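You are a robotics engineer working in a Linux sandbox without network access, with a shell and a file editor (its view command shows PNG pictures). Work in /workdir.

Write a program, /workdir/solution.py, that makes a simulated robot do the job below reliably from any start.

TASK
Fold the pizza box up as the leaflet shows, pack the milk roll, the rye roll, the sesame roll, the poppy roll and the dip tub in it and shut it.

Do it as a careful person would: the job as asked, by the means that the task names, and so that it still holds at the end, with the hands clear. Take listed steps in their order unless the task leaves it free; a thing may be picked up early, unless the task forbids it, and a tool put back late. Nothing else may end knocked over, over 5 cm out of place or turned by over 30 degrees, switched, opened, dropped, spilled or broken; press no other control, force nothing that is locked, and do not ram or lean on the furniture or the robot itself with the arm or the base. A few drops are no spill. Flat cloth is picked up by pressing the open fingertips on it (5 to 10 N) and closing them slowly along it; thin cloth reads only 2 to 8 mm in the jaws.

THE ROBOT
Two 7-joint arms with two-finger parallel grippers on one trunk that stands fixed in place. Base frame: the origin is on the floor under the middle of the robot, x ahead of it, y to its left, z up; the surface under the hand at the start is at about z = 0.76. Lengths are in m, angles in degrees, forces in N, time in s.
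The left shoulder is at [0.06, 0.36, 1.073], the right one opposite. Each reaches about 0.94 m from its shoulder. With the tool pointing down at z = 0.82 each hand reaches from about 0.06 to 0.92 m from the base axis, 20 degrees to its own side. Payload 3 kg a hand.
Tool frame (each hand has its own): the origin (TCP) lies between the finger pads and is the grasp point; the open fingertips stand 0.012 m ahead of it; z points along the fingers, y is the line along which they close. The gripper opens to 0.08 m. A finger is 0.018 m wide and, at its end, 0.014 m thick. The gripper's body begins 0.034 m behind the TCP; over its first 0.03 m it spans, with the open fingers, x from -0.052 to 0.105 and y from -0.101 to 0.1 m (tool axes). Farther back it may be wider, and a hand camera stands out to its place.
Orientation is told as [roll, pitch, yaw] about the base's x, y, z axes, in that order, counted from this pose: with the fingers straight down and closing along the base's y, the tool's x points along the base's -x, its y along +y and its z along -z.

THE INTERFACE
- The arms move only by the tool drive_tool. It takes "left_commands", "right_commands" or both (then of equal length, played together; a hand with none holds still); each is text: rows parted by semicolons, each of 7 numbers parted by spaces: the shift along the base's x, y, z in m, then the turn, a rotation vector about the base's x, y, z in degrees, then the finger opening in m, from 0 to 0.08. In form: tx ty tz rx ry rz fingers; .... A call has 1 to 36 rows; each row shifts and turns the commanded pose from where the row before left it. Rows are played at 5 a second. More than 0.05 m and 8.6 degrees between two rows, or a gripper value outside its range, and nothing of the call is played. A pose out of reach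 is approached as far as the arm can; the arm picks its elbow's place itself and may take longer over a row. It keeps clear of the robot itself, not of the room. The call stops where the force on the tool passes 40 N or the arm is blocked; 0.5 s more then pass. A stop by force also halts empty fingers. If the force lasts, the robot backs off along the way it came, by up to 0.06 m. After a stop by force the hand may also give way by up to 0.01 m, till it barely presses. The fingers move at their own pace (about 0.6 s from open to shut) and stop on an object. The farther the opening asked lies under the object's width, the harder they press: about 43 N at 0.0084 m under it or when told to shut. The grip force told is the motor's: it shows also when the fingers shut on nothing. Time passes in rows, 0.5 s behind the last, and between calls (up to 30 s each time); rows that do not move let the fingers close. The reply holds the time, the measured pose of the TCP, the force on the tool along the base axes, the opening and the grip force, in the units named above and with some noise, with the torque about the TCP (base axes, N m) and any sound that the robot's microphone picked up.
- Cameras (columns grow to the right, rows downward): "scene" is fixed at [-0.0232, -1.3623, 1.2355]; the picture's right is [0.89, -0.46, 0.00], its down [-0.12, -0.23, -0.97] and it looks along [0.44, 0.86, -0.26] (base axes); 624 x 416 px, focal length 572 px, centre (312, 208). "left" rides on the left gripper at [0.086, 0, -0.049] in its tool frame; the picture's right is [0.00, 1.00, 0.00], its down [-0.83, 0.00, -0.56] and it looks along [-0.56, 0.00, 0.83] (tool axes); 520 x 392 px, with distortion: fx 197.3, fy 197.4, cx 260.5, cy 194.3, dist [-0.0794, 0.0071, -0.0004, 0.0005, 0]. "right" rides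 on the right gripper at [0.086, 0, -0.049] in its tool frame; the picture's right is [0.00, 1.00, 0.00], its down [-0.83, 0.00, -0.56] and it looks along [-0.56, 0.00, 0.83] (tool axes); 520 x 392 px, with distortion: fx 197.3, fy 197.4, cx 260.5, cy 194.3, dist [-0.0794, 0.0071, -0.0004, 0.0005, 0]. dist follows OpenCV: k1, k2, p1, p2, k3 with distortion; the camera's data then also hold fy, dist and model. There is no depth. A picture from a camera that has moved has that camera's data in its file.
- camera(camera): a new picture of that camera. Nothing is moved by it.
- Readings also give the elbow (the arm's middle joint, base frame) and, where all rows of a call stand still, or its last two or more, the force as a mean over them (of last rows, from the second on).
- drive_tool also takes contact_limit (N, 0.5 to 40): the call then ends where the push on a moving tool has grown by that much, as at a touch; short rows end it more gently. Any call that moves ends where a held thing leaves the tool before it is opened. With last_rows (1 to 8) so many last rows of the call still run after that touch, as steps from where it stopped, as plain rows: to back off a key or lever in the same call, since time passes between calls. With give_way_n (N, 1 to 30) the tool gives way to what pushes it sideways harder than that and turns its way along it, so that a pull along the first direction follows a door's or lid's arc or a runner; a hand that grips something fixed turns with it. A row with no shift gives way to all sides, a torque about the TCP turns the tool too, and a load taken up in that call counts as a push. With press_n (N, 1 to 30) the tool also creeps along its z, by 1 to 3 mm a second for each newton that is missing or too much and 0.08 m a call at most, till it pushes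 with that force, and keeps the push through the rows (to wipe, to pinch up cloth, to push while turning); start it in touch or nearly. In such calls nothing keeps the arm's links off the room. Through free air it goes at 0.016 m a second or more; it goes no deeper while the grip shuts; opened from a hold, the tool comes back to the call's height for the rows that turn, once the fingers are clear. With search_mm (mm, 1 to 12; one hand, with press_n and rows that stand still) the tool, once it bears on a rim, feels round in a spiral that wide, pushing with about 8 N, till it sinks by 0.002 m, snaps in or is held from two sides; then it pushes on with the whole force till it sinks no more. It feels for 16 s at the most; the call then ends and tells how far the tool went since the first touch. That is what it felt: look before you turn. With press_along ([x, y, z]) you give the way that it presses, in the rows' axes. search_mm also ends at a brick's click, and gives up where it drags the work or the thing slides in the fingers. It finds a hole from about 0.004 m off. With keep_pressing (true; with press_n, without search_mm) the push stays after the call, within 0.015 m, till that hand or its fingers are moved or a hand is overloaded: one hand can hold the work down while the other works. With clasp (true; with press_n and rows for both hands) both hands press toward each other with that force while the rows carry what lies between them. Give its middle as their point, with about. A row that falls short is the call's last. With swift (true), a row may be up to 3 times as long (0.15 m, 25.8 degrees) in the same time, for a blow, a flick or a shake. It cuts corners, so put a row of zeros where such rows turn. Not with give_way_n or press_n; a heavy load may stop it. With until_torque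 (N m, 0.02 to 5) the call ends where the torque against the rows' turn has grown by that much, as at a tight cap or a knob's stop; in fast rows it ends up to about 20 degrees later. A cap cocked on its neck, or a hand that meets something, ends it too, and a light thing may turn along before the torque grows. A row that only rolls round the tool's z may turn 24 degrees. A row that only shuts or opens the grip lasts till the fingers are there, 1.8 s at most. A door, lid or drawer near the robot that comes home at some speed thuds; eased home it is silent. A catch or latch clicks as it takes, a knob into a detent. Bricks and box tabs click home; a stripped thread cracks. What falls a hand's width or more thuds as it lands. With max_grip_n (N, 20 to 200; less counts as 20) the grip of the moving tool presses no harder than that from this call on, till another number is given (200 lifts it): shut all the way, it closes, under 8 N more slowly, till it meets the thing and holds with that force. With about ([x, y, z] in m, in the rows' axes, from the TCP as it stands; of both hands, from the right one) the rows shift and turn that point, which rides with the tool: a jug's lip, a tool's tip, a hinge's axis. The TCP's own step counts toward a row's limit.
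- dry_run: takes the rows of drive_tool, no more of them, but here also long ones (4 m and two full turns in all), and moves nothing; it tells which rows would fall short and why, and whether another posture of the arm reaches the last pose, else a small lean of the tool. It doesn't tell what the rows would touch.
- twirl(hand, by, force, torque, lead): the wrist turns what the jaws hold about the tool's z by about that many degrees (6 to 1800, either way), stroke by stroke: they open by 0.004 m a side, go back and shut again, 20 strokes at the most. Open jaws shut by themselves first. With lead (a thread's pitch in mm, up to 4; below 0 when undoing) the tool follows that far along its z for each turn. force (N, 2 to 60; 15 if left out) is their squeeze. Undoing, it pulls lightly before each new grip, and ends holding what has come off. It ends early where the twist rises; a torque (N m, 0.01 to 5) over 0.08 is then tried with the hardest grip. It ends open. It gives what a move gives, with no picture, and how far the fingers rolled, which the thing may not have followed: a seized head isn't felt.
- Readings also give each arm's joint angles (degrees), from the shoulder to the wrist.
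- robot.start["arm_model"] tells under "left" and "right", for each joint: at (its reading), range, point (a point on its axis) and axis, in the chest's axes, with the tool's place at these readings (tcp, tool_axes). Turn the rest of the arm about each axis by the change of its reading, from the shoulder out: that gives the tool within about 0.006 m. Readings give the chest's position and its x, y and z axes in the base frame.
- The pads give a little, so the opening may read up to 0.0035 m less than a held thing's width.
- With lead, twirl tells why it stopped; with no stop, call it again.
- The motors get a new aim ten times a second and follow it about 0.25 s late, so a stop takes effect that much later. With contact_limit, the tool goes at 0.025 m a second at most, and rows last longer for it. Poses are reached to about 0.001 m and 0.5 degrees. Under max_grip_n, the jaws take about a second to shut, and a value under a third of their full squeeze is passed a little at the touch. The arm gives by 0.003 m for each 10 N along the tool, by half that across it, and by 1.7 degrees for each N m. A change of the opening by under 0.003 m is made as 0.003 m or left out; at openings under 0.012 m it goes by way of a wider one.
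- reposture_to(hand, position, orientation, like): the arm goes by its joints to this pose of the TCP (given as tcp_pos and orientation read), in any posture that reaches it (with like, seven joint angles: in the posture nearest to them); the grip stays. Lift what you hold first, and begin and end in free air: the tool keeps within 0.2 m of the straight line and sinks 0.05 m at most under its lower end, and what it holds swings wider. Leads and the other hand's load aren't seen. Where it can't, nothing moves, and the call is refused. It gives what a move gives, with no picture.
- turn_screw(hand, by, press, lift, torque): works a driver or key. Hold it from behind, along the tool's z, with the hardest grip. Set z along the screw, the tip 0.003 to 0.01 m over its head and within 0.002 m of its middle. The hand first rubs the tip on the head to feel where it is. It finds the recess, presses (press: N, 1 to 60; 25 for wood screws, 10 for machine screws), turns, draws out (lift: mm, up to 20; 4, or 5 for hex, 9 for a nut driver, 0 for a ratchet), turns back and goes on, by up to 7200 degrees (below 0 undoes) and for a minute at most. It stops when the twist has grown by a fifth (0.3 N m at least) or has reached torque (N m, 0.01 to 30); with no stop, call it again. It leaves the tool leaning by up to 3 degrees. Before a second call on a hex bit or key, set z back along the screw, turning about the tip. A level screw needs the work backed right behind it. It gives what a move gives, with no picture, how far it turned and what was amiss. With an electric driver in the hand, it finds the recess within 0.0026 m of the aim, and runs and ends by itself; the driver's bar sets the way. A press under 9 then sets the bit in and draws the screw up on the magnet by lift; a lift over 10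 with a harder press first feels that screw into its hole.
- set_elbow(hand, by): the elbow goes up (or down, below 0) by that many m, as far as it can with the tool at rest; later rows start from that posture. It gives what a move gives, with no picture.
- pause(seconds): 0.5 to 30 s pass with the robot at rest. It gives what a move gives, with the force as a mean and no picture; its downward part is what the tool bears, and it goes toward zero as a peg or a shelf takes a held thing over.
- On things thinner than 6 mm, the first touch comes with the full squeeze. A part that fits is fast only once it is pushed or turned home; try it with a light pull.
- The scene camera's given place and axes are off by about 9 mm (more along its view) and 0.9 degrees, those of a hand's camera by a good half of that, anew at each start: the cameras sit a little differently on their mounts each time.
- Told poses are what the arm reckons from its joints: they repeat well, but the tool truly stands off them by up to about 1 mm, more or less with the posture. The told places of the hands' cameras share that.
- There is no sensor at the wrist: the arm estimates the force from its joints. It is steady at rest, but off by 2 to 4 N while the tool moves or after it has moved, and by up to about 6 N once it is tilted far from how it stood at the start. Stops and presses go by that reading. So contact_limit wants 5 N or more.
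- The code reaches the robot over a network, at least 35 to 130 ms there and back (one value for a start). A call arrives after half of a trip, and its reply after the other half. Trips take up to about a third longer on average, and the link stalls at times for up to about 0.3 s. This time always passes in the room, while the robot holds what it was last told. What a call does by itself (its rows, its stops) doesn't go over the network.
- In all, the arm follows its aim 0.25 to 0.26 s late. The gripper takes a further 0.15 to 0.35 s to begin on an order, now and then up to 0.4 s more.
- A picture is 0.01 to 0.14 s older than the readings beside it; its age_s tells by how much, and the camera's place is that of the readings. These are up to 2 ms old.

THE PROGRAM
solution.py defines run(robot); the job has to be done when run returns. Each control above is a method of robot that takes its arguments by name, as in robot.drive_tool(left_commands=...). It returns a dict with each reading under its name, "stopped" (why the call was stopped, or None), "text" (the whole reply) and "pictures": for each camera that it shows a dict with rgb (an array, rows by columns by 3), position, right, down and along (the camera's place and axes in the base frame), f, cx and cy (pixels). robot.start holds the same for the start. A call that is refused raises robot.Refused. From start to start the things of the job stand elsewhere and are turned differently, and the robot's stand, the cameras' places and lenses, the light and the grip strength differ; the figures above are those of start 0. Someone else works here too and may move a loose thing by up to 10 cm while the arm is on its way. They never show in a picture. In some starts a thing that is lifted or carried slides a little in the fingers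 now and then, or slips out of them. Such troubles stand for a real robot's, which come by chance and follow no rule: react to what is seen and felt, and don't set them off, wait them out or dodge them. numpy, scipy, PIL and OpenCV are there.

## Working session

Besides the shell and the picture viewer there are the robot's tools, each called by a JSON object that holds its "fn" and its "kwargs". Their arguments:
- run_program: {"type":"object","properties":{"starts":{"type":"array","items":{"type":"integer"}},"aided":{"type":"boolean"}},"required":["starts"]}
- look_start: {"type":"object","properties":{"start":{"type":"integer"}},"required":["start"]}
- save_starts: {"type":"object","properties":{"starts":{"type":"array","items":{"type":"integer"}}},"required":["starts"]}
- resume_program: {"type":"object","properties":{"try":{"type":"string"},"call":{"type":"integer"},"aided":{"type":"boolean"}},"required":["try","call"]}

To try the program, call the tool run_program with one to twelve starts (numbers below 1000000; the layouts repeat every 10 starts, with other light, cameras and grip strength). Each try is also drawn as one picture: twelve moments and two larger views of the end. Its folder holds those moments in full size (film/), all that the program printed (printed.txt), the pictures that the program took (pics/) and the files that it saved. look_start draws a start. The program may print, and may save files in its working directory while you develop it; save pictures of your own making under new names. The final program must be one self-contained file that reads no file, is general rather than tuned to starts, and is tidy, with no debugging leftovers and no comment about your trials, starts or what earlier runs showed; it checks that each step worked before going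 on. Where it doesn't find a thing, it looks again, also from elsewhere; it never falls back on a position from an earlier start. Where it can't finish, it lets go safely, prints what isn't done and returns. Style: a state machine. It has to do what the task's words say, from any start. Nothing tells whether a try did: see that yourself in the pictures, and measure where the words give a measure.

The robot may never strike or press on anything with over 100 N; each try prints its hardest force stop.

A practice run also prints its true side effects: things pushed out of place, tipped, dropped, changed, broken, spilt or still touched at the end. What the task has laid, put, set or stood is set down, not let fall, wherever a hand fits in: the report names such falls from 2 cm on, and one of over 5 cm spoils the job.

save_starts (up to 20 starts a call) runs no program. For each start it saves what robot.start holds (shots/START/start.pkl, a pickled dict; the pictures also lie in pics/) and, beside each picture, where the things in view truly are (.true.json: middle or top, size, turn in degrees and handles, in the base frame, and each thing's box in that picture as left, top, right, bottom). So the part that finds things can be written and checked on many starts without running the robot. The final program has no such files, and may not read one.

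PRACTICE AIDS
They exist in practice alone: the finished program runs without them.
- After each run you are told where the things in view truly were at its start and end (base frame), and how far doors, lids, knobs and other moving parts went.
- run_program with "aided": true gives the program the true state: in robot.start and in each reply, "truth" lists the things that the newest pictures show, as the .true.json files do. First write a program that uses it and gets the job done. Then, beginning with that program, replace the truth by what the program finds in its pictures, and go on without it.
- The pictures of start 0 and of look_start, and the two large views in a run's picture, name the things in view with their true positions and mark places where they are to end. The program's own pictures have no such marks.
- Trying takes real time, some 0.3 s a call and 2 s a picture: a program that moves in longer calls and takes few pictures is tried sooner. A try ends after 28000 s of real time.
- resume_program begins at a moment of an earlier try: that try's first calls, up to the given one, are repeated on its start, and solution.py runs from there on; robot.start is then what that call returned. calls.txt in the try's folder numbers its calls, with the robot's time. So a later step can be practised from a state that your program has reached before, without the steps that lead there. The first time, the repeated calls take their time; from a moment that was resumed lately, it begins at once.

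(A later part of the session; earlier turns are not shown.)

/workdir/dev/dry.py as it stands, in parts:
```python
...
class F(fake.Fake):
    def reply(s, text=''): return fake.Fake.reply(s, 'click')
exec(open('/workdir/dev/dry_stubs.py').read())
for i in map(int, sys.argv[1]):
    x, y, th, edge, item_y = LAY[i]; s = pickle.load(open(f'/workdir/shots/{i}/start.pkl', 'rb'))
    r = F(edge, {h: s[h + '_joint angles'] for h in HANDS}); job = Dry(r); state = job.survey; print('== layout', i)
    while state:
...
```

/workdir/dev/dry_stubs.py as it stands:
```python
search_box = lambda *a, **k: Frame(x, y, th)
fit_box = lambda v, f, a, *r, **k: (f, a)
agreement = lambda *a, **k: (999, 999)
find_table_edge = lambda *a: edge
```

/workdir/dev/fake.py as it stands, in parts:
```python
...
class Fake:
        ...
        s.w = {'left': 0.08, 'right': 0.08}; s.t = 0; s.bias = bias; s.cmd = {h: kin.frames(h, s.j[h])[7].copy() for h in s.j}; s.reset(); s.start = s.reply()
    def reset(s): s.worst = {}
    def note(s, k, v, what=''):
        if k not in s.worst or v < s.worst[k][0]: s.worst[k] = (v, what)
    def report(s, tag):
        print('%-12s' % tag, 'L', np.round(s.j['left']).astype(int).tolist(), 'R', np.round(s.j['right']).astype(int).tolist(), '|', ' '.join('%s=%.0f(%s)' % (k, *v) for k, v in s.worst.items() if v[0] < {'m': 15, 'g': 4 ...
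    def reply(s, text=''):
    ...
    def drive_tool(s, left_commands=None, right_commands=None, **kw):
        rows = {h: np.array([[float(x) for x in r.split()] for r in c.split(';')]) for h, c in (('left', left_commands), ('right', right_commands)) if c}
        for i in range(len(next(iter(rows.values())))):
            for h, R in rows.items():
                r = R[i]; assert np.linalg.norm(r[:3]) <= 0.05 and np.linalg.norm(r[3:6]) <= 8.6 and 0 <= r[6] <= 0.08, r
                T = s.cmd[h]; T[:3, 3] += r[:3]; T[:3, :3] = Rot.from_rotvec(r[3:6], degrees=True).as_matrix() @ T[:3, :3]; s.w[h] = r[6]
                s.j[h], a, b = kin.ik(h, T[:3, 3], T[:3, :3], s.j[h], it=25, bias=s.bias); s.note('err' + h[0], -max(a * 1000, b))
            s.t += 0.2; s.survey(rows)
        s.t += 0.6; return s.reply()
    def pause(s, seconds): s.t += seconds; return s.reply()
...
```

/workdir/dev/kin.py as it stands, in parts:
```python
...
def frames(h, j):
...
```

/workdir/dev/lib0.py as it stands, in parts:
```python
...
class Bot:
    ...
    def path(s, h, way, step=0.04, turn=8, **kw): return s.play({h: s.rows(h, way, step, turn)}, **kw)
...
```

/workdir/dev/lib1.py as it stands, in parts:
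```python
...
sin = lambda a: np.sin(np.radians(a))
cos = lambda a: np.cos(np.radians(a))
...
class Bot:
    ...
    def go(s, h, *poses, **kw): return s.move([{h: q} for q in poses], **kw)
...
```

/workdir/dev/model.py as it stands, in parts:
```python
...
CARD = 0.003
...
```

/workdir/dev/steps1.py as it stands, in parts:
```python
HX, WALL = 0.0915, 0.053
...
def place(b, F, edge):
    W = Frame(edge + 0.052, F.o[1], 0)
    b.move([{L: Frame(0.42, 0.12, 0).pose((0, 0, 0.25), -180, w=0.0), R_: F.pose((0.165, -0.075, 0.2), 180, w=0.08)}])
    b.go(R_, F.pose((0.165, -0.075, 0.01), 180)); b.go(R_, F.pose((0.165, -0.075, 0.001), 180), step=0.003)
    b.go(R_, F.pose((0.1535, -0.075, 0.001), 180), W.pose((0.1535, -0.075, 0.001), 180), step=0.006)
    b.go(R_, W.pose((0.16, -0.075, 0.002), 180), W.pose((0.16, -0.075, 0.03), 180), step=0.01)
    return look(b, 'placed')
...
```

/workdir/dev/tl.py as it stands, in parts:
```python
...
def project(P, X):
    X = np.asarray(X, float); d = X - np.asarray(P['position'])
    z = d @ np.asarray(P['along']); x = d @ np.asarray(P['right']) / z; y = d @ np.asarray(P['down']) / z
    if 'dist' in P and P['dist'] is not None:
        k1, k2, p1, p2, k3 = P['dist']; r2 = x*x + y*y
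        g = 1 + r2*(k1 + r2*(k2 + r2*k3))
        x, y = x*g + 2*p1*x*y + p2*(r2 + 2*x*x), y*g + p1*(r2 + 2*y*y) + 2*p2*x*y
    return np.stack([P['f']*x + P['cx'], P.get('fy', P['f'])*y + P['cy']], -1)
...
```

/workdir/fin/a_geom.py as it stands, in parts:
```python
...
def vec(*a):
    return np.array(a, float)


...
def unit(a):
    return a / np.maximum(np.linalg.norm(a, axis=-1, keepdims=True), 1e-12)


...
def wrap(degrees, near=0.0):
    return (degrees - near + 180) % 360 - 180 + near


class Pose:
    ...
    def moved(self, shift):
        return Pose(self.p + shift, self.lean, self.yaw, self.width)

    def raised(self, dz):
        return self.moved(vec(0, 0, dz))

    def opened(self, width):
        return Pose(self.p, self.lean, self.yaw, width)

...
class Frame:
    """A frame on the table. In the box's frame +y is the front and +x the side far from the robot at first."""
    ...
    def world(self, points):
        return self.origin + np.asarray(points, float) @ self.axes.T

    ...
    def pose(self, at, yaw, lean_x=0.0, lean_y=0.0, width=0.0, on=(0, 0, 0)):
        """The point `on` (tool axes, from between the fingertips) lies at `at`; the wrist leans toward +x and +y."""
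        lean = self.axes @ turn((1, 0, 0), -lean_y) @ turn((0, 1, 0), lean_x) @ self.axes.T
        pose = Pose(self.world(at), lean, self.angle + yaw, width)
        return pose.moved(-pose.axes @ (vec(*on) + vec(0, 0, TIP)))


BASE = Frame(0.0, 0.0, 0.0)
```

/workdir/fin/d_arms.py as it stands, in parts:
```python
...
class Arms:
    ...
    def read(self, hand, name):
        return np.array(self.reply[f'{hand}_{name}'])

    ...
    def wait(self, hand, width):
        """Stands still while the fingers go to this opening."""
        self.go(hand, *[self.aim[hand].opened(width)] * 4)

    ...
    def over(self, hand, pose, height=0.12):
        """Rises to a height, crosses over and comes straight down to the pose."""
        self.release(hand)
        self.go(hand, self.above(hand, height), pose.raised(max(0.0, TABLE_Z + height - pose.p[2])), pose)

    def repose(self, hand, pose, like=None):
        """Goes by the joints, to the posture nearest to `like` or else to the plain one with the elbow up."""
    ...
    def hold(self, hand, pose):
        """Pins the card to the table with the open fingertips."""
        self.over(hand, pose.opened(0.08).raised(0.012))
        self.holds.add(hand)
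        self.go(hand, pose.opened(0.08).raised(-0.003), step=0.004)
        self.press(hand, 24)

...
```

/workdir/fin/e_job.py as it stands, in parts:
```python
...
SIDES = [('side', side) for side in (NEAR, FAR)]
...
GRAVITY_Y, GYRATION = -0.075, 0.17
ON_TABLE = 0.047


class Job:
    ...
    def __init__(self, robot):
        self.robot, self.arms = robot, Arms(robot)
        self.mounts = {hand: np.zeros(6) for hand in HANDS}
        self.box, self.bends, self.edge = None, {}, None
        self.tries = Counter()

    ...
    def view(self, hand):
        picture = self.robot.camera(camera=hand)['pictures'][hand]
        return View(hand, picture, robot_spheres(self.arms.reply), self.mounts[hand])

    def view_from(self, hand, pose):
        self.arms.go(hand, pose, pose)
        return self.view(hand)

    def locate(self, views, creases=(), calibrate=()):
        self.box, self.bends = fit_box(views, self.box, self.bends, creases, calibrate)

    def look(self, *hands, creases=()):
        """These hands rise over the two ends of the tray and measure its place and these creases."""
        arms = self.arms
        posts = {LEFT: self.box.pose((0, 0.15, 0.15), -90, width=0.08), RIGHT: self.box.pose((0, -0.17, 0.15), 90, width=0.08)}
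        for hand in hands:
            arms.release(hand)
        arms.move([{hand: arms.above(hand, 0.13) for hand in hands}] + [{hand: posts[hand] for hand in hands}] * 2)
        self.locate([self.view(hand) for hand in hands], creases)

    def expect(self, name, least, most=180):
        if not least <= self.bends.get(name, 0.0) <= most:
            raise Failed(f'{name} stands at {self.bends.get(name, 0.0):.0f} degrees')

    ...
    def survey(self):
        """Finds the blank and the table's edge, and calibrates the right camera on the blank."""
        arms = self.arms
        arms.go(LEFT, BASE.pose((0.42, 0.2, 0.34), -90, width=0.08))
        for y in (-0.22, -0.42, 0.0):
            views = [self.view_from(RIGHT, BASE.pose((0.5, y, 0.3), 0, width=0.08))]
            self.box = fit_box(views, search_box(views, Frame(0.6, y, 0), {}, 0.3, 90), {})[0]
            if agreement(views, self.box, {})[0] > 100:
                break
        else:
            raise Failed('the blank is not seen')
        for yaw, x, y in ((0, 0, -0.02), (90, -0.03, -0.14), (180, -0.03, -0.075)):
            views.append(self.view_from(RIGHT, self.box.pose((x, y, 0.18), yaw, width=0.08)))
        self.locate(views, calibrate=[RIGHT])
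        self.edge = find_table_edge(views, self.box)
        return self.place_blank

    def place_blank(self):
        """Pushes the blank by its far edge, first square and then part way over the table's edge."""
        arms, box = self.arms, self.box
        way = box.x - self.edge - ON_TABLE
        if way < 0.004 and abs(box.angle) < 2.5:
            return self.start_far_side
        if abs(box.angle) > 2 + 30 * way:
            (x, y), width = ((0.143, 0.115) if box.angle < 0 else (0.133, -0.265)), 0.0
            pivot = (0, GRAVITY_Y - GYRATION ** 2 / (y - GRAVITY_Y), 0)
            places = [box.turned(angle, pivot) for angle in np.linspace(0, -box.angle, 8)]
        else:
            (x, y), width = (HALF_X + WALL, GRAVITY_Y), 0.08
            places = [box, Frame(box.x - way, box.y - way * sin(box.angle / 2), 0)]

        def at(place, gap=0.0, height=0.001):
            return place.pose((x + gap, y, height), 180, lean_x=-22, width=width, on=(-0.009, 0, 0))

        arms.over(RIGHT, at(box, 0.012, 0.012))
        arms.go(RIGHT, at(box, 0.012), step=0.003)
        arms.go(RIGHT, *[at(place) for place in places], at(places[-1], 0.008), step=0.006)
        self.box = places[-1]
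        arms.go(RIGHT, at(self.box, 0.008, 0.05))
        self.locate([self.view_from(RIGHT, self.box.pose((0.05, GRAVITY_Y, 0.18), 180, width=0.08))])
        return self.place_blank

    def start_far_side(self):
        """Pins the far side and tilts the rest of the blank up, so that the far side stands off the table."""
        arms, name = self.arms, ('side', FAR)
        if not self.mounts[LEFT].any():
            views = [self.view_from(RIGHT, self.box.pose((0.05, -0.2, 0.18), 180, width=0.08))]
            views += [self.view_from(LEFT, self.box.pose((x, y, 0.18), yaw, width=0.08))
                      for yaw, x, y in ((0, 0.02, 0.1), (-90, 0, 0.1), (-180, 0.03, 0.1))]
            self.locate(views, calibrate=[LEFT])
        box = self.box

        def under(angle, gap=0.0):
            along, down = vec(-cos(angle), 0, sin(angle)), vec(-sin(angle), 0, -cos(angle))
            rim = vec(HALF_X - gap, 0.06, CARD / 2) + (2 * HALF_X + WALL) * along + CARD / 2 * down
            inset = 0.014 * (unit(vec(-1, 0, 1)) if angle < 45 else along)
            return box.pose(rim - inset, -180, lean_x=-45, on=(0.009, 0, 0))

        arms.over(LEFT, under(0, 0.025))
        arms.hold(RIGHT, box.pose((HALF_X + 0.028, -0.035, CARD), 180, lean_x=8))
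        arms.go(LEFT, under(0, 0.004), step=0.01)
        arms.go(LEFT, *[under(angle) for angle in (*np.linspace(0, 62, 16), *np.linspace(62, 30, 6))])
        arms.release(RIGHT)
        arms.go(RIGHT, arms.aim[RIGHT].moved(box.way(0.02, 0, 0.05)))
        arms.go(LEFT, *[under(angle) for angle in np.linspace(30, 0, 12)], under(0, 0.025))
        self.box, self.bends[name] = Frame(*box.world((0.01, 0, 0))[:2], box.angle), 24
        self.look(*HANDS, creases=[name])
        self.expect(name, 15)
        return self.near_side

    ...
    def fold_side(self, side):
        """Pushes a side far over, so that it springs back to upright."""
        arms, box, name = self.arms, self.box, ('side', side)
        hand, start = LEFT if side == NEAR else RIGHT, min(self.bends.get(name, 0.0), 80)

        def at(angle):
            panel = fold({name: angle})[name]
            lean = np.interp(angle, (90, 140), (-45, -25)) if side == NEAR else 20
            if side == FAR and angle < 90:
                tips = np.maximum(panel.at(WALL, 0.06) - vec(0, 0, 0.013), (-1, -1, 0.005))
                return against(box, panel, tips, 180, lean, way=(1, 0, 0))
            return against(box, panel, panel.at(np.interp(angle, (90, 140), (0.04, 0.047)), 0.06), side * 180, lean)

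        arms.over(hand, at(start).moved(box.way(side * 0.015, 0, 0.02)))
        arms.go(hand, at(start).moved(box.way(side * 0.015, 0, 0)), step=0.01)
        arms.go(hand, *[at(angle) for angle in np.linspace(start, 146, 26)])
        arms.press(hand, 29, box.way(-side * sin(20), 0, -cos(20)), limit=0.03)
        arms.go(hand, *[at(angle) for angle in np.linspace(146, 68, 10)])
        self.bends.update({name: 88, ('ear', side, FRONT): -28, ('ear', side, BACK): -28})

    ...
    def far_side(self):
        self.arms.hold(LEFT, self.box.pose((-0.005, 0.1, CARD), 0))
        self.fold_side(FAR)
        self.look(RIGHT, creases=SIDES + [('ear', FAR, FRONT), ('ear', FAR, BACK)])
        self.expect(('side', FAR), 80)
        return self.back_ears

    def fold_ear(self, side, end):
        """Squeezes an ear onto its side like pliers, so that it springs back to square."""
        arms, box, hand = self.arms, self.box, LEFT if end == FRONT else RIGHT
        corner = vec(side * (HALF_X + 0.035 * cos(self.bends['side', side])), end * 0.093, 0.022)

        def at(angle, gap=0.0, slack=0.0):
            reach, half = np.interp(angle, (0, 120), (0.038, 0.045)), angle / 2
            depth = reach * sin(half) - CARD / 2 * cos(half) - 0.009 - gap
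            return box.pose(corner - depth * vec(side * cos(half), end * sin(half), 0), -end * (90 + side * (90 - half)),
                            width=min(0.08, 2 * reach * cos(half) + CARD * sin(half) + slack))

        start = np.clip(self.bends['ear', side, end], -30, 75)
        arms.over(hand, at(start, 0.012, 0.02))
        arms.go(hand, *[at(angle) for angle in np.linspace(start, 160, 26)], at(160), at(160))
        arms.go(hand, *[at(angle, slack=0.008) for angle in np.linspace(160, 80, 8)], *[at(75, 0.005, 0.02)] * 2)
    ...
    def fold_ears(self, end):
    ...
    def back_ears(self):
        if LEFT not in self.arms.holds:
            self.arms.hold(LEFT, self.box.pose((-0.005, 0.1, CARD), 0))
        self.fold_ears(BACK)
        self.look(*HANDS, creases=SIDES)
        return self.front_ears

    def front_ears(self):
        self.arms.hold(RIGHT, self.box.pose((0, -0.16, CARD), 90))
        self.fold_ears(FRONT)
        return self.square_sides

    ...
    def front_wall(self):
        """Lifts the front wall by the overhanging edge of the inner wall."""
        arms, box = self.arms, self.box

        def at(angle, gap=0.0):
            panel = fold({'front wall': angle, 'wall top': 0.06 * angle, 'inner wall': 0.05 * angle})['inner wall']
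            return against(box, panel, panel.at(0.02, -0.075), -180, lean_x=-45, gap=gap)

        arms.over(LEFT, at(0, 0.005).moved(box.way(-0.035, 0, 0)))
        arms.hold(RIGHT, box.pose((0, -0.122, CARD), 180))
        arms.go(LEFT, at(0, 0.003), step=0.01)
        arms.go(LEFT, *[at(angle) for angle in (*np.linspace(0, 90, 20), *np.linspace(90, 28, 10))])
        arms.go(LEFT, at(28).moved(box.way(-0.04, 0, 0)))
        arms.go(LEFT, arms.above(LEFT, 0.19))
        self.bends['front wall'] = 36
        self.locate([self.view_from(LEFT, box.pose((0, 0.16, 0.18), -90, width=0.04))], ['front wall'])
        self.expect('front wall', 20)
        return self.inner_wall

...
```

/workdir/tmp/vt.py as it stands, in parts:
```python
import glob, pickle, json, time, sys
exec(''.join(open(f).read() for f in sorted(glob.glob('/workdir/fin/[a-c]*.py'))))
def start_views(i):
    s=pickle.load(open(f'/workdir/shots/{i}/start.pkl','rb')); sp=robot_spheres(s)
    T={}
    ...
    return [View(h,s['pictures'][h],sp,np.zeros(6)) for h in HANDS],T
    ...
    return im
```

```bash
cd /workdir && python - <<'E'
s=open('fin/e_job.py').read()
s=s.replace('''        self.box, self.bends, self.edge = None, {}, None
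''','''        self.box, self.bends, self.edge, self.goods_y = None, {}, None, None
''')
s=s.replace('''        arms.go(LEFT, BASE.pose((0.42, 0.2, 0.34), -90, width=0.08))
''','''        overview = self.view_from(LEFT, BASE.pose((0.46, 0.2, 0.34), 0, width=0.08))
''')
s=s.replace('''        for yaw, x, y in ((0, 0, -0.02), (90, -0.03, -0.14), (180, -0.03, -0.075)):
            views.append(self.view_from(RIGHT, self.box.pose((x, y, 0.18), yaw, width=0.08)))''','''        for yaw, x, y in ((0, 0, -0.05), (90, -0.03, -0.14), (180, -0.03, -0.075)):
            views.append(self.view_from(RIGHT, self.box.pose((x, y, 0.18), yaw - self.box.angle, width=0.08)))''')
s=s.replace('''        self.edge = find_table_edge(views, self.box)
''','''        self.edge = find_table_edge(views, self.box)
        self.goods_y = nearest_goods(overview, self)
''')
s=s.replace('''            (x, y), width = ((0.143, 0.115) if box.angle < 0 else (0.133, -0.265)), 0.0
''','''            (x, y), yaw, width = ((0.143, 0.115) if box.angle < 0 else (0.133, -0.265)), 160, 0.0
''').replace('''            (x, y), width = (HALF_X + WALL, GRAVITY_Y), 0.08
''','''            (x, y), yaw, width = (HALF_X + WALL, GRAVITY_Y), 180, 0.08
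''').replace("180, lean_x=-22, width=width, on=(-0.009, 0, 0))","yaw, lean_x=-22, width=width, on=(-0.009, 0.0 if width else 0.014, 0))")
s=s.replace('''            inset = 0.014 * (unit(vec(-1, 0, 1)) if angle < 45 else along)
            return box.pose(rim - inset, -180, lean_x=-45, on=(0.009, 0, 0))
''','''            lean = np.interp(angle, (0, 30), (38, 25))
            return box.pose(rim - 0.016 * vec(-sin(lean), 0, cos(lean)), -180, lean_x=-lean, on=(0.009, 0, 0))
''').replace('''        arms.over(LEFT, under(0, 0.025))
''','''        arms.over(LEFT, box.pose((-0.18, 0.08, 0.04), -180))
        arms.go(LEFT, under(0, 0.025))
''').replace('''np.linspace(30, 0, 12)], under(0, 0.025))''','''np.linspace(30, 0, 12)], under(0, 0.025),
                box.pose((-0.18, 0.08, 0.04), -180))''')
s=s.replace("(-45, -25)","(-38, -25)")
s=s.replace('''        arms.over(hand, at(start).moved(box.way(side * 0.015, 0, 0.02)))
''','''        arms.over(hand, box.pose((side * 0.18, -side * 0.07, 0.06), side * 180))
''')
s=s.replace('''        arms.go(hand, at(start).moved(box.way(side * 0.015, 0, 0)), step=0.01)
''','''        arms.go(hand, at(start).moved(box.way(side * 0.02, 0, 0.005)))
        arms.go(hand, at(start).moved(box.way(side * 0.01, 0, 0)), step=0.01)
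''')
s=s.replace('''        self.expect(('side', FAR), 80)
        return self.back_ears
''','''        self.expect(('side', FAR), 80)
        return self.back_ears

    def shift_blank(self, x):
        """Slides the blank by its far side to this x, and as near to the left arm as the goods allow."""
        arms, goal = self.arms, Frame(x, min(-0.15, self.goods_y - 0.27), 0)
        if np.linalg.norm(goal.origin - self.box.origin) < 0.005 and abs(self.box.angle) < 1.5:
            return
        self.look(LEFT)
        grips = [place.pose((HALF_X, -0.03, 0.022), 90) for place in (self.box, goal)]
        arms.over(RIGHT, grips[0].opened(0.03))
        arms.wait(RIGHT, 0.0)
        arms.go(RIGHT, grips[0].raised(0.0005), grips[1].raised(0.0005), grips[1], step=0.015, swing=2)
        arms.wait(RIGHT, 0.03)
        self.box = goal
        self.look(*HANDS, creases=SIDES)
''')
s=s.replace('''        if LEFT not in self.arms.holds:
            self.arms.hold(LEFT, self.box.pose((-0.005, 0.1, CARD), 0))
        self.fold_ears(BACK)
        self.look(*HANDS, creases=SIDES)
''','''        self.shift_blank(max(self.box.x, 0.53))
        self.arms.hold(LEFT, self.box.pose((-0.005, 0.1, CARD), 0))
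        self.fold_ears(BACK)
''').replace('''    def front_ears(self):
''','''    def front_ears(self):
        self.shift_blank(self.edge + ON_TABLE)
''')
open('fin/e_job.py','w').write(s)
s=open('dev/fake.py').read()
s=s.replace("s.worst[k] = (v, what)","s.worst[k] = (v, what + s.where())").replace("    def reset(s)",'''    def where(s):
        import sys
        f = sys._getframe(); out = []
        while f:
            if type(f.f_locals.get('self')).__name__ == 'Dry' and f.f_code.co_name not in ('view_from',): out.append('%s+%d' % (f.f_code.co_name, f.f_lineno - f.f_code.co_firstlineno))
            f = f.f_back
        return ' ' + '<'.join(out[:2])
    def reset(s)''').replace("{'m': 15, 'g': 40, 'e': -1.5, 't': 25}","{'m': 8, 'g': 20, 'e': -1.5, 't': 20}")
s=s.replace("print('%-12s' % tag, 'L', np.round(s.j['left']).astype(int).tolist(), 'R', np.round(s.j['right']).astype(int).tolist(), '|'","print('%-12s' % tag, *(['L', np.round(s.j['left']).astype(int).tolist(), 'R', np.round(s.j['right']).astype(int).tolist()] if getattr(s, 'verbose', 0) else []), '|'")
open('dev/fake.py','w').write(s)
E
echo "nearest_goods = lambda *a: item_y" >> dev/dry_stubs.py; sed -i "s/job = Dry(r);/r.verbose = len(sys.argv) > 2; job = Dry(r);/" dev/dry.py
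python dev/dry.py 01234 > tmp/a.txt & python dev/dry.py 56789 > tmp/b.txt; wait; cat tmp/a.txt tmp/b.txt
```

```text
== layout 0
start_far_side | gap=-12(cam/fore2 start_far_side+20)
near_side    | gap=-39(hand/wrist look+6<near_side+3)
far_side     | gap=7(link7/wrist fold_side+17<far_side+2)
back_ears    | gap=-2(link7/wrist fold_ear+13<fold_ears+4)
square_sides | gap=15(hand/wrist square_sides+8)
inner_wall   | gap=-3(hand/hand inner_wall+26)
lock_tabs    | gap=7(hand/hand look+6<lock_tabs+20)
== layout 1
start_far_side | gap=5(hand/fore2 start_far_side+20)
near_side    | gap=-7(hand/wrist look+6<near_side+3)
inner_wall   | gap=-3(hand/hand inner_wall+26) ml=0(j7 inner_wall+21)
lock_tabs    | gap=7(hand/hand look+6<lock_tabs+20)
== layout 2
place_blank  | mr=7(j7 place_blank+19)
start_far_side | gap=-43(cam/fore2 start_far_side+20)
near_side    | gap=-49(hand/wrist look+6<near_side+3) mr=0(j7 near_side+1) tplatel=16(box fold_side+15<near_side+2)
far_side     | gap=-10(link7/wrist fold_side+17<far_side+2)
back_ears    | gap=-28(link7/wrist fold_ear+13<fold_ears+4)
front_ears   | gap=-17(box/wrist shift_blank+9<front_ears+1) mr=8(j4 front_ears+2)
square_sides | gap=-52(hand/wrist square_sides+8) mr=8(j4 look+6<square_sides+11)
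front_wall   | tplatel=10(box front_wall+8)
inner_wall   | gap=-3(hand/hand inner_wall+26) ml=0(j7 inner_wall+21)
lock_tabs    | gap=7(hand/hand look+6<lock_tabs+20)
== layout 3
start_far_side | gap=-29(cam/fore2 start_far_side+20)
near_side    | gap=-48(hand/wrist look+6<near_side+3)
far_side     | gap=-1(link7/wrist fold_side+17<far_side+2)
back_ears    | gap=-28(hand/wrist shift_blank+9<back_ears+1)
front_ears   | gap=17(hand/wrist fold_ear+12<fold_ears+4)
square_sides | gap=-7(hand/wrist square_sides+8)
inner_wall   | gap=-3(hand/hand inner_wall+26)
lock_tabs    | gap=7(hand/hand look+6<lock_tabs+20)
== layout 4
place_blank  | mr=3(j7 place_blank+19)
start_far_side | gap=-50(cam/fore2 start_far_side+20)
near_side    | gap=-50(hand/wrist look+6<near_side+3)
far_side     | gap=-9(link7/wrist fold_side+17<far_side+2)
back_ears    | gap=-29(link7/wrist fold_ear+13<fold_ears+4)
front_ears   | gap=-10(box/wrist shift_blank+8<front_ears+1)
square_sides | gap=-49(hand/wrist square_sides+8)
front_wall   | mr=0(j7 front_wall+9)
inner_wall   | gap=-25(hand/wrist inner_wall+23)
lock_tabs    | gap=7(hand/hand look+6<lock_tabs+20) mr=1(j7 look+5<lock_tabs+20)
== layout 5
start_far_side | gap=-13(hand/fore2 start_far_side+20)
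near_side    | gap=-14(hand/wrist look+6<near_side+3)
back_ears    | gap=-23(box/wrist shift_blank+9<back_ears+1)
inner_wall   | gap=-3(hand/hand inner_wall+26)
lock_tabs    | gap=7(hand/hand look+6<lock_tabs+20)
== layout 6
start_far_side | gap=-11(cam/fore2 start_far_side+20)
near_side    | gap=-39(hand/wrist look+6<near_side+3) tplatel=16(box fold_side+15<near_side+2)
far_side     | gap=4(link7/wrist fold_side+17<far_side+2)
back_ears    | gap=-7(link7/wrist fold_ear+14<fold_ears+4)
front_ears   | gap=5(hand/wrist fold_ear+12<fold_ears+4) mr=7(j4 front_ears+2)
square_sides | gap=-25(hand/wrist square_sides+8) mr=7(j4 look+6<square_sides+11)
front_wall   | tplatel=10(box front_wall+8) mr=3(j7 front_wall+9)
inner_wall   | errl=-7( inner_wall+21) gap=-18(hand/wrist inner_wall+23) ml=0(j7 inner_wall+21)
lock_tabs    | gap=7(hand/hand look+6<lock_tabs+20) mr=7(j7 look+5<lock_tabs+20)
== layout 7
start_far_side | gap=-7(cam/fore2 start_far_side+20)
near_side    | gap=-32(hand/wrist look+6<near_side+3)
far_side     | gap=10(link7/wrist fold_side+17<far_side+2)
back_ears    | gap=-3(link7/wrist fold_ear+13<fold_ears+4)
front_ears   | gap=18(hand/wrist fold_ear+12<fold_ears+4)
square_sides | gap=-6(hand/wrist square_sides+8)
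inner_wall   | gap=-3(hand/hand inner_wall+26) ml=0(j7 inner_wall+21)
lock_tabs    | gap=7(hand/hand look+6<lock_tabs+20)
== layout 8
start_far_side | gap=-9(cam/fore2 start_far_side+20)
near_side    | gap=-34(hand/wrist look+6<near_side+3)
far_side     | gap=9(link7/wrist fold_side+17<far_side+2)
back_ears    | gap=-4(link7/wrist fold_ear+13<fold_ears+4)
front_ears   | gap=15(hand/wrist fold_ear+12<fold_ears+4)
square_sides | gap=-10(hand/wrist square_sides+8)
inner_wall   | gap=-3(hand/hand inner_wall+26) ml=0(j7 inner_wall+21)
lock_tabs    | gap=7(hand/hand look+6<lock_tabs+20)
== layout 9
start_far_side | gap=-8(hand/fore2 start_far_side+20)
near_side    | gap=-2(hand/wrist look+6<near_side+3)
inner_wall   | gap=-3(hand/hand inner_wall+26)
lock_tabs    | gap=7(hand/hand look+6<lock_tabs+20)
```

```bash
cd /workdir && cat > tmp/sw.py <<'E'
import sys,glob; sys.path.insert(0,'dev'); import kin
exec(open('fin/a_geom.py').read())
def swivel(h,j):
    Fs=kin.frames(h,j); S,E,W=Fs[0][:3,3],Fs[3][:3,3],Fs[4][:3,3]; a=unit(W-S); up=unit(vec(0,0,1)-a*a[2]); side=np.cross(up,a)*(1 if h=='left' else -1)
    return np.degrees(np.arctan2((E-S)@side,(E-S)@up))
def at_swivel(h,pose,psi,j0):
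    j=kin.ik(h,pose.p,pose.axes,j0,it=100,bias=0)[0]
    for _ in range(600):
        n=np.linalg.svd(kin.jac(h,kin.frames(h,j)))[2][-1]
        c=min((kin.ik(h,pose.p,pose.axes,j+g*n,it=8,bias=0)[0] for g in (-1,1)),key=lambda q:abs(swivel(h,q)-psi))
        if abs(swivel(h,c)-psi)>=abs(swivel(h,j)-psi): break
        j=c
    return j
if __name__=='__main__':
  for h,pose,j0 in (('right',BASE.pose((0.47,-0.40,0.15),90),[0,10,0,150,0,30,-90]),('left',BASE.pose((0.47,-0.03,0.15),-90),[45,20,0,130,0,40,-45])):
    for psi in (-30,-15,0,15,30,45,60):
        j=at_swivel(h,pose,psi,j0); print(h,psi,round(swivel(h,j)),np.round(j).astype(int).tolist(),kin.frames(h,j)[3][:3,3].round(2))
E
python tmp/sw.py
```

```text
right -30 -30 [-79, -30, 78, 150, 44, 46, -127] [ 0.11 -0.2   1.35]
right -15 -15 [-66, -17, 63, 152, 25, 38, -113] [ 0.11 -0.28  1.39]
right 0 0 [-6, -8, 0, 153, 0, 35, -96] [ 0.1  -0.36  1.4 ]
right 15 15 [55, -16, -63, 152, -24, 38, -78] [ 0.09 -0.45  1.39]
right 30 30 [68, -30, -78, 150, -44, 46, -64] [ 0.08 -0.52  1.35]
right 45 45 [73, -45, -82, 149, -57, 56, -55] [ 0.08 -0.59  1.31]
right 60 60 [76, -60, -83, 147, -67, 68, -49] [ 0.07 -0.64  1.24]
left -30 -30 [106, 33, -65, 121, 39, 51, -73] [0.08 0.15 1.32]
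left -15 -15 [89, 21, -46, 123, 22, 45, -61] [0.12 0.2  1.35]
left 0 0 [43, 14, 0, 123, 0, 42, -46] [0.18 0.25 1.36]
left 15 15 [-2, 21, 46, 123, -21, 45, -32] [0.23 0.31 1.35]
left 30 30 [-19, 33, 66, 121, -40, 51, -20] [0.27 0.35 1.32]
left 45 45 [-26, 46, 76, 119, -54, 60, -12] [0.31 0.39 1.28]
left 60 60 [-28, 60, 83, 118, -66, 71, -6] [0.34 0.42 1.22]
```

```bash
cd /workdir && python - <<'E'
s=open('fin/e_job.py').read()
s=s.replace("ON_TABLE = 0.047\n","ON_TABLE = 0.047\nELBOWS_OUT = {LEFT: (-2, 21, 46, 123, -21, 45, -32), RIGHT: (-107, 45, 98, 149, -57, 56, -55)}\n")
s=s.replace("self.box.pose((0, 0.15, 0.15), -90, width=0.08), RIGHT: self.box.pose((0, -0.17, 0.15), 90, width=0.08)}","self.box.pose((0, 0.17, 0.15), -90, width=0.08), RIGHT: self.box.pose((0, -0.19, 0.15), 90, width=0.08)}")
s=s.replace('''[{hand: posts[hand] for hand in hands}] * 2)
''','''[{hand: posts[hand] for hand in hands}])
        for hand in hands:
            arms.repose(hand, posts[hand], ELBOWS_OUT[hand])
''')
s=s.replace('''        if not self.mounts[LEFT].any():
            views = [self.view_from(RIGHT, self.box.pose((0.05, -0.2, 0.18), 180, width=0.08))]
''','''        if not self.mounts[LEFT].any():
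            self.look(RIGHT)
            views = [self.view(RIGHT)]
''')
s=s.replace('''        self.look(LEFT)
        self.look(*HANDS, creases=SIDES + [('ear', NEAR''','''        self.arms.over(LEFT, self.box.pose((-0.1, 0.17, 0.13), -180))
        self.look(*HANDS, creases=SIDES + [('ear', NEAR''')
open('fin/e_job.py','w').write(s)
s=open('dev/dry.py').read()
s=s.replace("for i in map(int, sys.argv[1]):","import os\nexec(os.environ.get('SET', ''))\nfor i in map(int, sys.argv[1]):")
open('dev/dry.py','w').write(s)
E
SET="ELBOWS_OUT[LEFT]=(43,14,0,123,0,42,-46)" python dev/dry.py 2456 > tmp/a.txt & python dev/dry.py 2456 > tmp/b.txt; wait; cat tmp/a.txt; echo; cat tmp/b.txt
```

```text
== layout 2
place_blank  | mr=7(j7 place_blank+19)
near_side    | tplatel=16(box fold_side+15<near_side+2)
front_wall   | tplatel=10(box front_wall+8)
inner_wall   | errl=-2( inner_wall+21) gap=-3(hand/hand inner_wall+26) ml=0(j7 inner_wall+21)
lock_tabs    | gap=7(hand/hand look+6<lock_tabs+20)
== layout 4
place_blank  | mr=3(j7 place_blank+19)
start_far_side | gap=-9(link7/base start_far_side+24)
near_side    | gap=5(link7/base fold_side+14<near_side+2)
inner_wall   | gap=-3(hand/hand inner_wall+26)
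lock_tabs    | gap=7(hand/hand look+6<lock_tabs+20)
== layout 5
start_far_side | gap=9(hand/fore2 start_far_side+21)
inner_wall   | gap=-3(hand/hand inner_wall+26)
lock_tabs    | gap=7(hand/hand look+6<lock_tabs+20)
== layout 6
start_far_side | mr=8(j4 look+6<start_far_side+4)
near_side    | tplatel=16(box fold_side+15<near_side+2)
front_wall   | tplatel=10(box front_wall+8)
inner_wall   | errl=-7( inner_wall+21) gap=-3(hand/hand inner_wall+26) ml=0(j7 inner_wall+21)
lock_tabs    | gap=7(hand/hand look+6<lock_tabs+20)

== layout 2
place_blank  | mr=7(j7 place_blank+19)
near_side    | tplatel=16(box fold_side+15<near_side+2)
front_wall   | tplatel=10(box front_wall+8)
inner_wall   | gap=-3(hand/hand inner_wall+26)
lock_tabs    | gap=7(hand/hand look+6<lock_tabs+20)
== layout 4
place_blank  | mr=3(j7 place_blank+19)
start_far_side | gap=-9(link7/base start_far_side+24)
near_side    | gap=5(link7/base fold_side+14<near_side+2)
inner_wall   | gap=-3(hand/hand inner_wall+26)
lock_tabs    | gap=7(hand/hand look+6<lock_tabs+20)
== layout 5
start_far_side | gap=9(hand/fore2 start_far_side+21)
inner_wall   | gap=-3(hand/hand inner_wall+26)
lock_tabs    | gap=7(hand/hand look+6<lock_tabs+20)
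== layout 6
start_far_side | mr=8(j4 look+6<start_far_side+4)
near_side    | tplatel=16(box fold_side+15<near_side+2)
front_wall   | errl=-99( front_wall+15) ml=0(j6 front_wall+11) tplatel=10(box front_wall+8)
inner_wall   | errl=-99( inner_wall+21) gap=-4(wrist/link7 inner_wall+26) ml=0(j6 inner_wall+21)
lock_tabs    | errl=-91( look+6<lock_tabs+20) gap=-7(hand/hand look+6<lock_tabs+20) ml=0(j3 lock_tabs+8)
```

```bash
cd /workdir && python - <<'E'
s=open('fin/e_job.py').read()
s=s.replace("HALF_X - gap, 0.06, CARD / 2","HALF_X - gap, 0.075, CARD / 2").replace("(0, 30), (38, 25)","(0, 30), (35, 25)").replace("(-38, -25)","(-35, -25)")
s=s.replace("-180, lean_x=-45, gap=gap)","-180, lean_x=-38, gap=gap)")
s=s.replace('''            views.append(self.view_from(RIGHT, self.box.pose((x, y, 0.18), yaw - self.box.angle, width=0.08)))
''','''            views.append(self.view_from(RIGHT, self.box.pose((x, y, 0.18), yaw - self.box.angle, width=0.08)))
            if yaw == 90:
                arms.repose(RIGHT, arms.aim[RIGHT], ELBOWS_OUT[RIGHT])
''')
open('fin/e_job.py','w').write(s)
s=open('dev/fake.py').read()
s=s.replace("        s.t += 0.6; return s.reply()","        if getattr(s, 'trace', '') and s.trace in s.where(): print('    ', s.where(), *[(h[0], np.round(s.j[h]).astype(int).tolist()) for h in rows])\n        s.t += 0.6; return s.reply()")
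open('dev/fake.py','w').write(s)
E
sed -i "s/r.verbose = len/r.trace = os.environ.get('TRACE', ''); r.verbose = len/" dev/dry.py
TRACE=_wall python dev/dry.py 6 > tmp/a.txt & SET="ELBOWS_OUT[LEFT]=(-19,33,66,121,-40,51,-20)" TRACE=_wall python dev/dry.py 6 > tmp/b.txt; wait; cat tmp/a.txt; echo; cat tmp/b.txt
```

```text
== layout 6
near_side    | tplatel=17(box fold_side+15<near_side+2)
      front_wall+8 ('l', [-45, -64, 117, 148, -61, -18, -27])
      front_wall+9 ('r', [-77, 51, 71, 155, -87, 48, -109])
      front_wall+9 ('r', [-74, 53, 68, 154, -90, 47, -108])
      front_wall+9 ('r', [-73, 53, 67, 154, -91, 47, -107])
      front_wall+9 ('r', [-73, 53, 65, 153, -92, 47, -107])
      front_wall+9 ('r', [-72, 54, 64, 153, -93, 47, -106])
      front_wall+10 ('l', [-49, -69, 115, 146, -60, -22, -30])
      front_wall+11 ('l', [-46, -66, 108, 149, -69, -24, -26])
      front_wall+12 ('l', [-41, -58, 110, 151, -75, -16, -20])
      front_wall+13 ('l', [21, -27, 44, 165, -43, 23, -76])
      front_wall+15 ('l', [17, -1, 29, 139, 0, 42, -44])
front_wall   | tplatel=17(box front_wall+8)
      inner_wall+21 ('l', [18, 16, 24, 148, 74, 11, -209])
      inner_wall+22 ('l', [42, 12, 6, 140, 12, 23, -143])
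      inner_wall+23 ('l', [50, 24, 2, 128, -1, 28, -127])
      inner_wall+26 ('l', [50, 29, 1, 127, -2, 24, -127])
      inner_wall+27 ('l', [49, 28, 1, 129, -2, 23, -128])
inner_wall   | errl=-3( inner_wall+21) gap=-3(hand/hand inner_wall+26) ml=0(j7 inner_wall+21)
lock_tabs    | gap=7(hand/hand look+6<lock_tabs+20)

== layout 6
near_side    | tplatel=17(box fold_side+15<near_side+2)
      front_wall+8 ('l', [-63, -45, 130, 141, -105, 5, 4])
      front_wall+9 ('r', [-77, 51, 71, 155, -87, 48, -109])
      front_wall+9 ('r', [-74, 53, 68, 154, -90, 47, -108])
      front_wall+9 ('r', [-73, 53, 67, 154, -91, 47, -107])
      front_wall+9 ('r', [-73, 53, 65, 153, -92, 47, -107])
      front_wall+9 ('r', [-72, 54, 64, 153, -93, 47, -106])
      front_wall+10 ('l', [-69, -45, 131, 137, -112, 5, 6])
      front_wall+11 ('l', [-59, -46, 119, 140, -117, -3, 11])
      front_wall+12 ('l', [-47, -51, 114, 143, -110, -8, 12])
      front_wall+13 ('l', [-27, -57, 82, 140, -136, -33, 27])
      front_wall+15 ('l', [-109, -29, 146, 99, -162, -33, 119])
front_wall   | errl=-99( front_wall+15) ml=0(j6 front_wall+11) tplatel=17(box front_wall+8)
      inner_wall+21 ('l', [-145, -29, 164, 134, -107, -30, -47])
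      inner_wall+22 ('l', [-124, -33, 164, 102, -158, -33, 27])
      inner_wall+23 ('l', [-119, -48, 164, 84, -164, -33, 41])
      inner_wall+26 ('l', [-119, -52, 164, 83, -164, -33, 40])
      inner_wall+27 ('l', [-120, -51, 164, 85, -164, -33, 39])
inner_wall   | errl=-99( inner_wall+21) gap=-4(wrist/link7 inner_wall+26) ml=0(j6 inner_wall+21)
lock_tabs    | errl=-91( look+6<lock_tabs+20) gap=-7(hand/hand look+6<lock_tabs+20) ml=0(j3 lock_tabs+8)
```

```bash
cd /workdir && python - <<'E'
s=open('fin/e_job.py').read()
s=s.replace("ELBOWS_OUT = {LEFT: (-2, 21, 46, 123, -21, 45, -32), RIGHT: (-107, 45, 98, 149, -57, 56, -55)}\n",
"ELBOWS_OUT = {LEFT: (-19, 33, 66, 121, -40, 51, -20), RIGHT: (-107, 45, 98, 149, -57, 56, -55)}\nUNDER_RIM = (50, 10, -10, 145, -85, 35, -90)\n")
s=s.replace('''        arms.over(LEFT, at(0, 0.005).moved(box.way(-0.035, 0, 0)))
''','''        outside = at(0, 0.005).moved(box.way(-0.025, 0, 0))
        arms.repose(LEFT, outside.raised(0.16), UNDER_RIM)
        arms.go(LEFT, outside)
''')
s=s.replace('''        self.locate([self.view_from(LEFT, box.pose((0, 0.16, 0.18), -90, width=0.04))], ['front wall'])
''','''        arms.repose(LEFT, box.pose((0, 0.2, 0.18), -90), ELBOWS_OUT[LEFT])
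        self.locate([self.view(LEFT)], ['front wall'])
''')
open('fin/e_job.py','w').write(s)
E
TRACE=_wall python dev/dry.py 26 | grep -v "('r'" > tmp/a.txt & TRACE=_wall python dev/dry.py 45 | grep -v "('r'" > tmp/b.txt; wait; cat tmp/a.txt; echo; cat tmp/b.txt
```

```text
== layout 2
near_side    | tplatel=17(box fold_side+15<near_side+2)
      front_wall+10 ('l', [63, 30, 1, 140, -102, 35, -18])
      front_wall+12 ('l', [61, 30, -1, 138, -104, 33, -19])
      front_wall+13 ('l', [61, 22, -2, 143, -101, 32, -24])
      front_wall+14 ('l', [64, 21, 1, 146, -98, 35, -22])
      front_wall+15 ('l', [64, -13, 2, 156, -64, 38, -61])
      inner_wall+21 ('l', [-40, 51, 61, 143, -83, 21, -90])
      inner_wall+22 ('l', [-24, 48, 72, 130, -63, 44, -90])
      inner_wall+23 ('l', [-6, 53, 62, 118, -63, 53, -87])
      inner_wall+26 ('l', [-3, 56, 58, 116, -66, 51, -86])
      inner_wall+27 ('l', [-5, 55, 59, 118, -67, 50, -86])
inner_wall   | gap=-3(hand/hand inner_wall+26)
lock_tabs    | gap=7(hand/hand look+6<lock_tabs+20)
== layout 6
near_side    | tplatel=17(box fold_side+15<near_side+2)
      front_wall+10 ('l', [61, 28, 1, 144, -108, 35, -13])
      front_wall+12 ('l', [59, 28, -1, 142, -110, 33, -15])
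      front_wall+13 ('l', [59, 20, -2, 148, -107, 32, -20])
      front_wall+14 ('l', [62, 18, 1, 151, -103, 34, -18])
      front_wall+15 ('l', [63, -19, 1, 162, -66, 37, -62])
      inner_wall+21 ('l', [-47, 51, 62, 147, -84, 21, -95])
      inner_wall+22 ('l', [-31, 47, 75, 135, -64, 43, -92])
      inner_wall+23 ('l', [-12, 51, 64, 123, -64, 51, -88])
      inner_wall+26 ('l', [-9, 54, 60, 122, -68, 49, -86])
      inner_wall+27 ('l', [-11, 54, 60, 123, -68, 48, -86])
inner_wall   | gap=-3(hand/hand inner_wall+26)
lock_tabs    | gap=7(hand/hand look+6<lock_tabs+20)

== layout 4
start_far_side | gap=6(link7/shoulder start_far_side+21)
near_side    | gap=13(link7/base fold_side+14<near_side+2)
      front_wall+10 ('l', [65, 38, -2, 122, -89, 32, -33])
      front_wall+12 ('l', [63, 39, -3, 121, -89, 31, -36])
      front_wall+13 ('l', [63, 31, -3, 126, -87, 31, -39])
      front_wall+14 ('l', [66, 30, -1, 129, -86, 33, -36])
      front_wall+15 ('l', [63, 4, 3, 137, -62, 40, -64])
      inner_wall+21 ('l', [-25, 59, 60, 126, -76, 28, -92])
      inner_wall+22 ('l', [-6, 57, 66, 107, -61, 52, -93])
      inner_wall+23 ('l', [9, 64, 59, 92, -61, 62, -94])
      inner_wall+26 ('l', [11, 67, 57, 90, -63, 60, -93])
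      inner_wall+27 ('l', [9, 66, 57, 93, -63, 59, -93])
inner_wall   | gap=-3(hand/hand inner_wall+26)
lock_tabs    | gap=7(hand/hand look+6<lock_tabs+20)
== layout 5
      front_wall+10 ('l', [53, 36, -7, 126, -110, 25, -26])
      front_wall+12 ('l', [51, 37, -8, 123, -109, 23, -29])
      front_wall+13 ('l', [52, 31, -10, 128, -107, 21, -33])
      front_wall+14 ('l', [54, 28, -9, 133, -107, 24, -30])
      front_wall+15 ('l', [55, -1, -9, 144, -74, 27, -69])
      inner_wall+21 ('l', [-39, 64, 63, 122, -68, 34, -115])
      inner_wall+22 ('l', [-20, 58, 67, 108, -60, 53, -107])
      inner_wall+23 ('l', [-5, 63, 60, 95, -62, 61, -105])
      inner_wall+26 ('l', [-3, 66, 57, 94, -64, 59, -104])
      inner_wall+27 ('l', [-5, 65, 57, 96, -64, 58, -104])
inner_wall   | gap=-3(hand/hand inner_wall+26)
lock_tabs    | gap=7(hand/hand look+6<lock_tabs+20)
```

```bash
cd /workdir && ls runs/044_start7/pics | grep left | head -40 | tr '\n' ' '; python - <<'E'
exec(open('/workdir/tmp/vt.py').read())
rows=[]
for i in range(0,20):
    V,T=start_views(i); v=V[0]; c=np.mean([t['centre'] for k,t in T.items() if 'roll' in k],0)
    g=np.arange(-0.11,0.2,0.0015); P=np.stack(np.meshgrid(c[0]+g,c[1]+np.arange(-0.11,0.11,0.0015),[0.785]),-1)[:,:,0]
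    rows.append(v.sample(v.picture['rgb'],v.project(P)))
im=np.vstack([np.hstack(rows[i:i+5]) for i in range(0,20,5)])
cv2.imwrite('tmp/v.png',cv2.resize(im[...,::-1],None,fx=1.5,fy=1.5))
E
```

```text
332_left.json 332_left.png 335_left.json 335_left.png 344_left.json 344_left.png 347_left.json 347_left.png 356_left.json 356_left.png 358_left.json 358_left.png 368_left.json 368_left.png 370_left.json 370_left.png 383_left.json 383_left.png 385_left.json 385_left.png 399_left.json 399_left.png 401_left.json 401_left.png 407_left.json 407_left.png 411_left.json 411_left.png 415_left.json 415_left.png 419_left.json 419_left.png 423_left.json 423_left.png 427_left.json 427_left.png 431_left.json 431_left.png 435_left.json 435_left.png 
```

View /workdir/tmp/v.png

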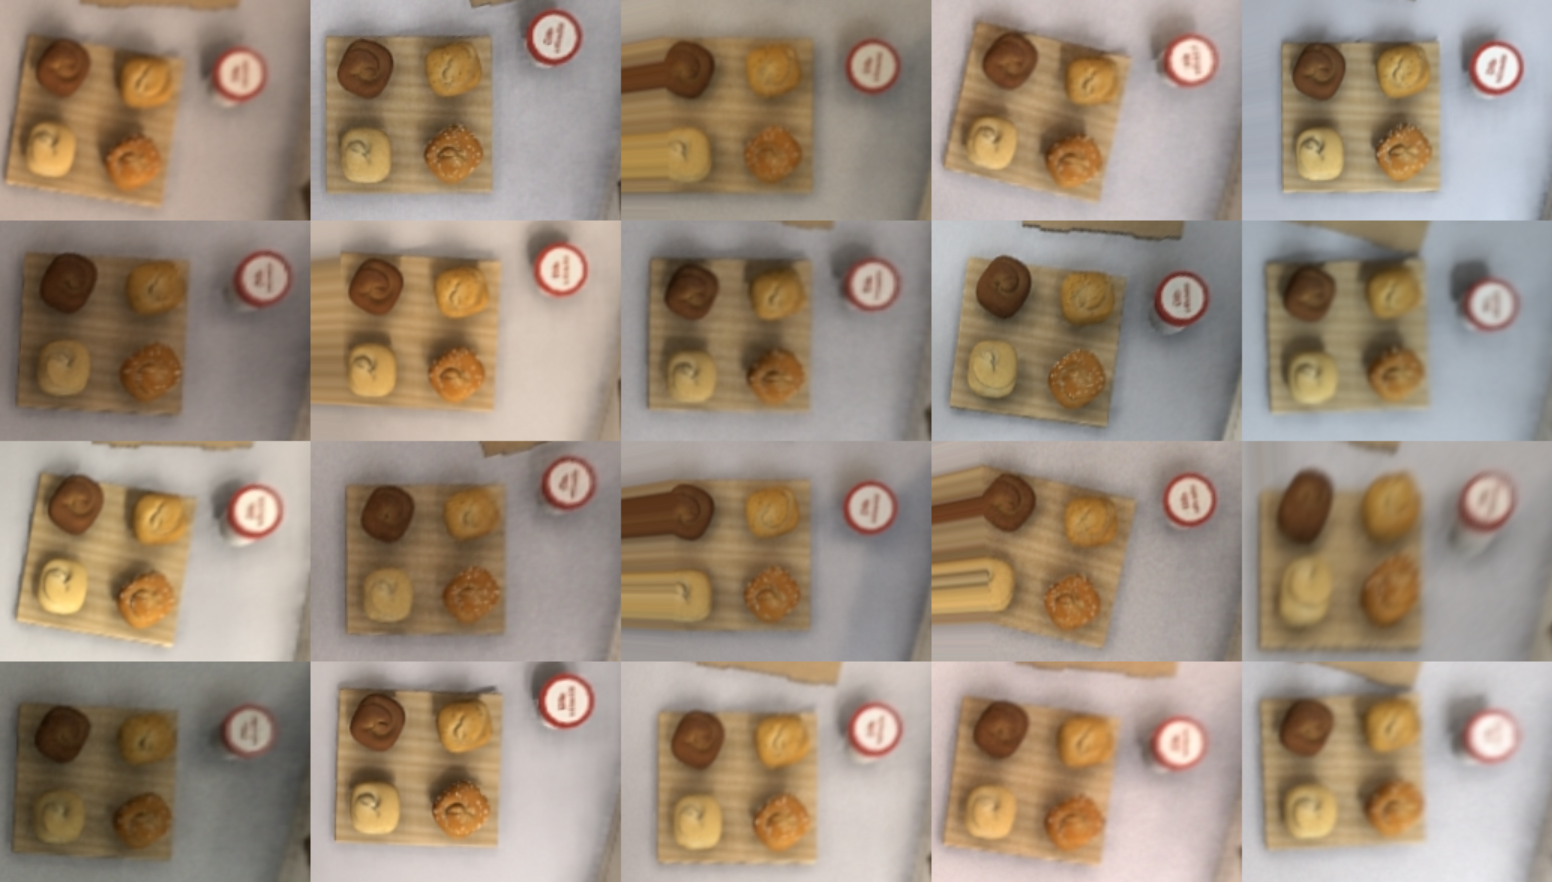

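```bash
cd /workdir && python - <<'E'
exec(open('/workdir/tmp/vt.py').read())
rows=[];S={}
for i in range(0,20):
    V,T=start_views(i); v=V[0]; c=np.mean([t['centre'] for k,t in T.items() if 'roll' in k],0)
    light=v.rgb[:261,:,2]; wm=light>np.percentile(light,88); W=np.median(np.log(v.rgb[:261][wm]),0)
    def col(p,r):
        g=np.linspace(-r,r,9); P=np.stack(np.meshgrid(p[0]+g,p[1]+g,[p[2]]),-1)[:,:,0]
        if not v.shows(P.reshape(-1,3)).all(): return None
        L=np.median(np.log(v.sample(v.rgb,v.project(P))).reshape(-1,3),0)-W; return L[0]-L[2],L[0]-L[1],L[0]
    for k,p,r in [(k,np.array(t['centre'])+(0,0,.008),.012) for k,t in T.items() if 'roll' in k]+[('board',c-(0,0,.013),.012),('card',Frame(*T['pizza box']['centre'][:2],wrap(T['pizza box']['yaw']-180)).world((0,.15,0)),.02)]:
        q=col(p,r)
        if q: S.setdefault(k,[]).append(q)
    g=np.arange(-0.11,0.2,0.0015); P=np.stack(np.meshgrid(c[0]+g,c[1]+np.arange(-0.11,0.11,0.0015),[0.785]),-1)[:,:,0]
    L=np.log(v.sample(v.rgb,v.project(P)))-W; rows.append(np.clip((L[...,0]-L[...,2])*180,0,255))
for k,a in S.items(): a=np.array(a); print(k,len(a),'mean',a.mean(0).round(2),'min',a.min(0).round(2),'max',a.max(0).round(2))
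im=np.vstack([np.hstack(rows[i:i+5]) for i in range(0,20,5)])
cv2.imwrite('tmp/v.png',cv2.applyColorMap(cv2.resize(im,None,fx=1.5,fy=1.5).astype(np.uint8),cv2.COLORMAP_TURBO))
E
```

```text
milk roll 18 mean [ 0.65  0.18 -0.18] min [ 0.51  0.15 -0.4 ] max [0.74 0.22 0.01]
rye roll 19 mean [ 0.96  0.41 -0.78] min [ 0.87  0.38 -0.97] max [ 1.08  0.45 -0.56]
sesame roll 20 mean [ 1.03  0.36 -0.31] min [ 0.91  0.31 -0.46] max [ 1.12  0.44 -0.1 ]
poppy roll 20 mean [ 0.93  0.26 -0.24] min [ 0.79  0.22 -0.37] max [ 1.04  0.3  -0.08]
board 20 mean [ 0.5   0.16 -0.29] min [ 0.41  0.13 -0.44] max [ 0.55  0.2  -0.17]
card 19 mean [ 0.49  0.17 -0.32] min [ 0.41  0.15 -0.54] max [ 0.55  0.21 -0.16]
```

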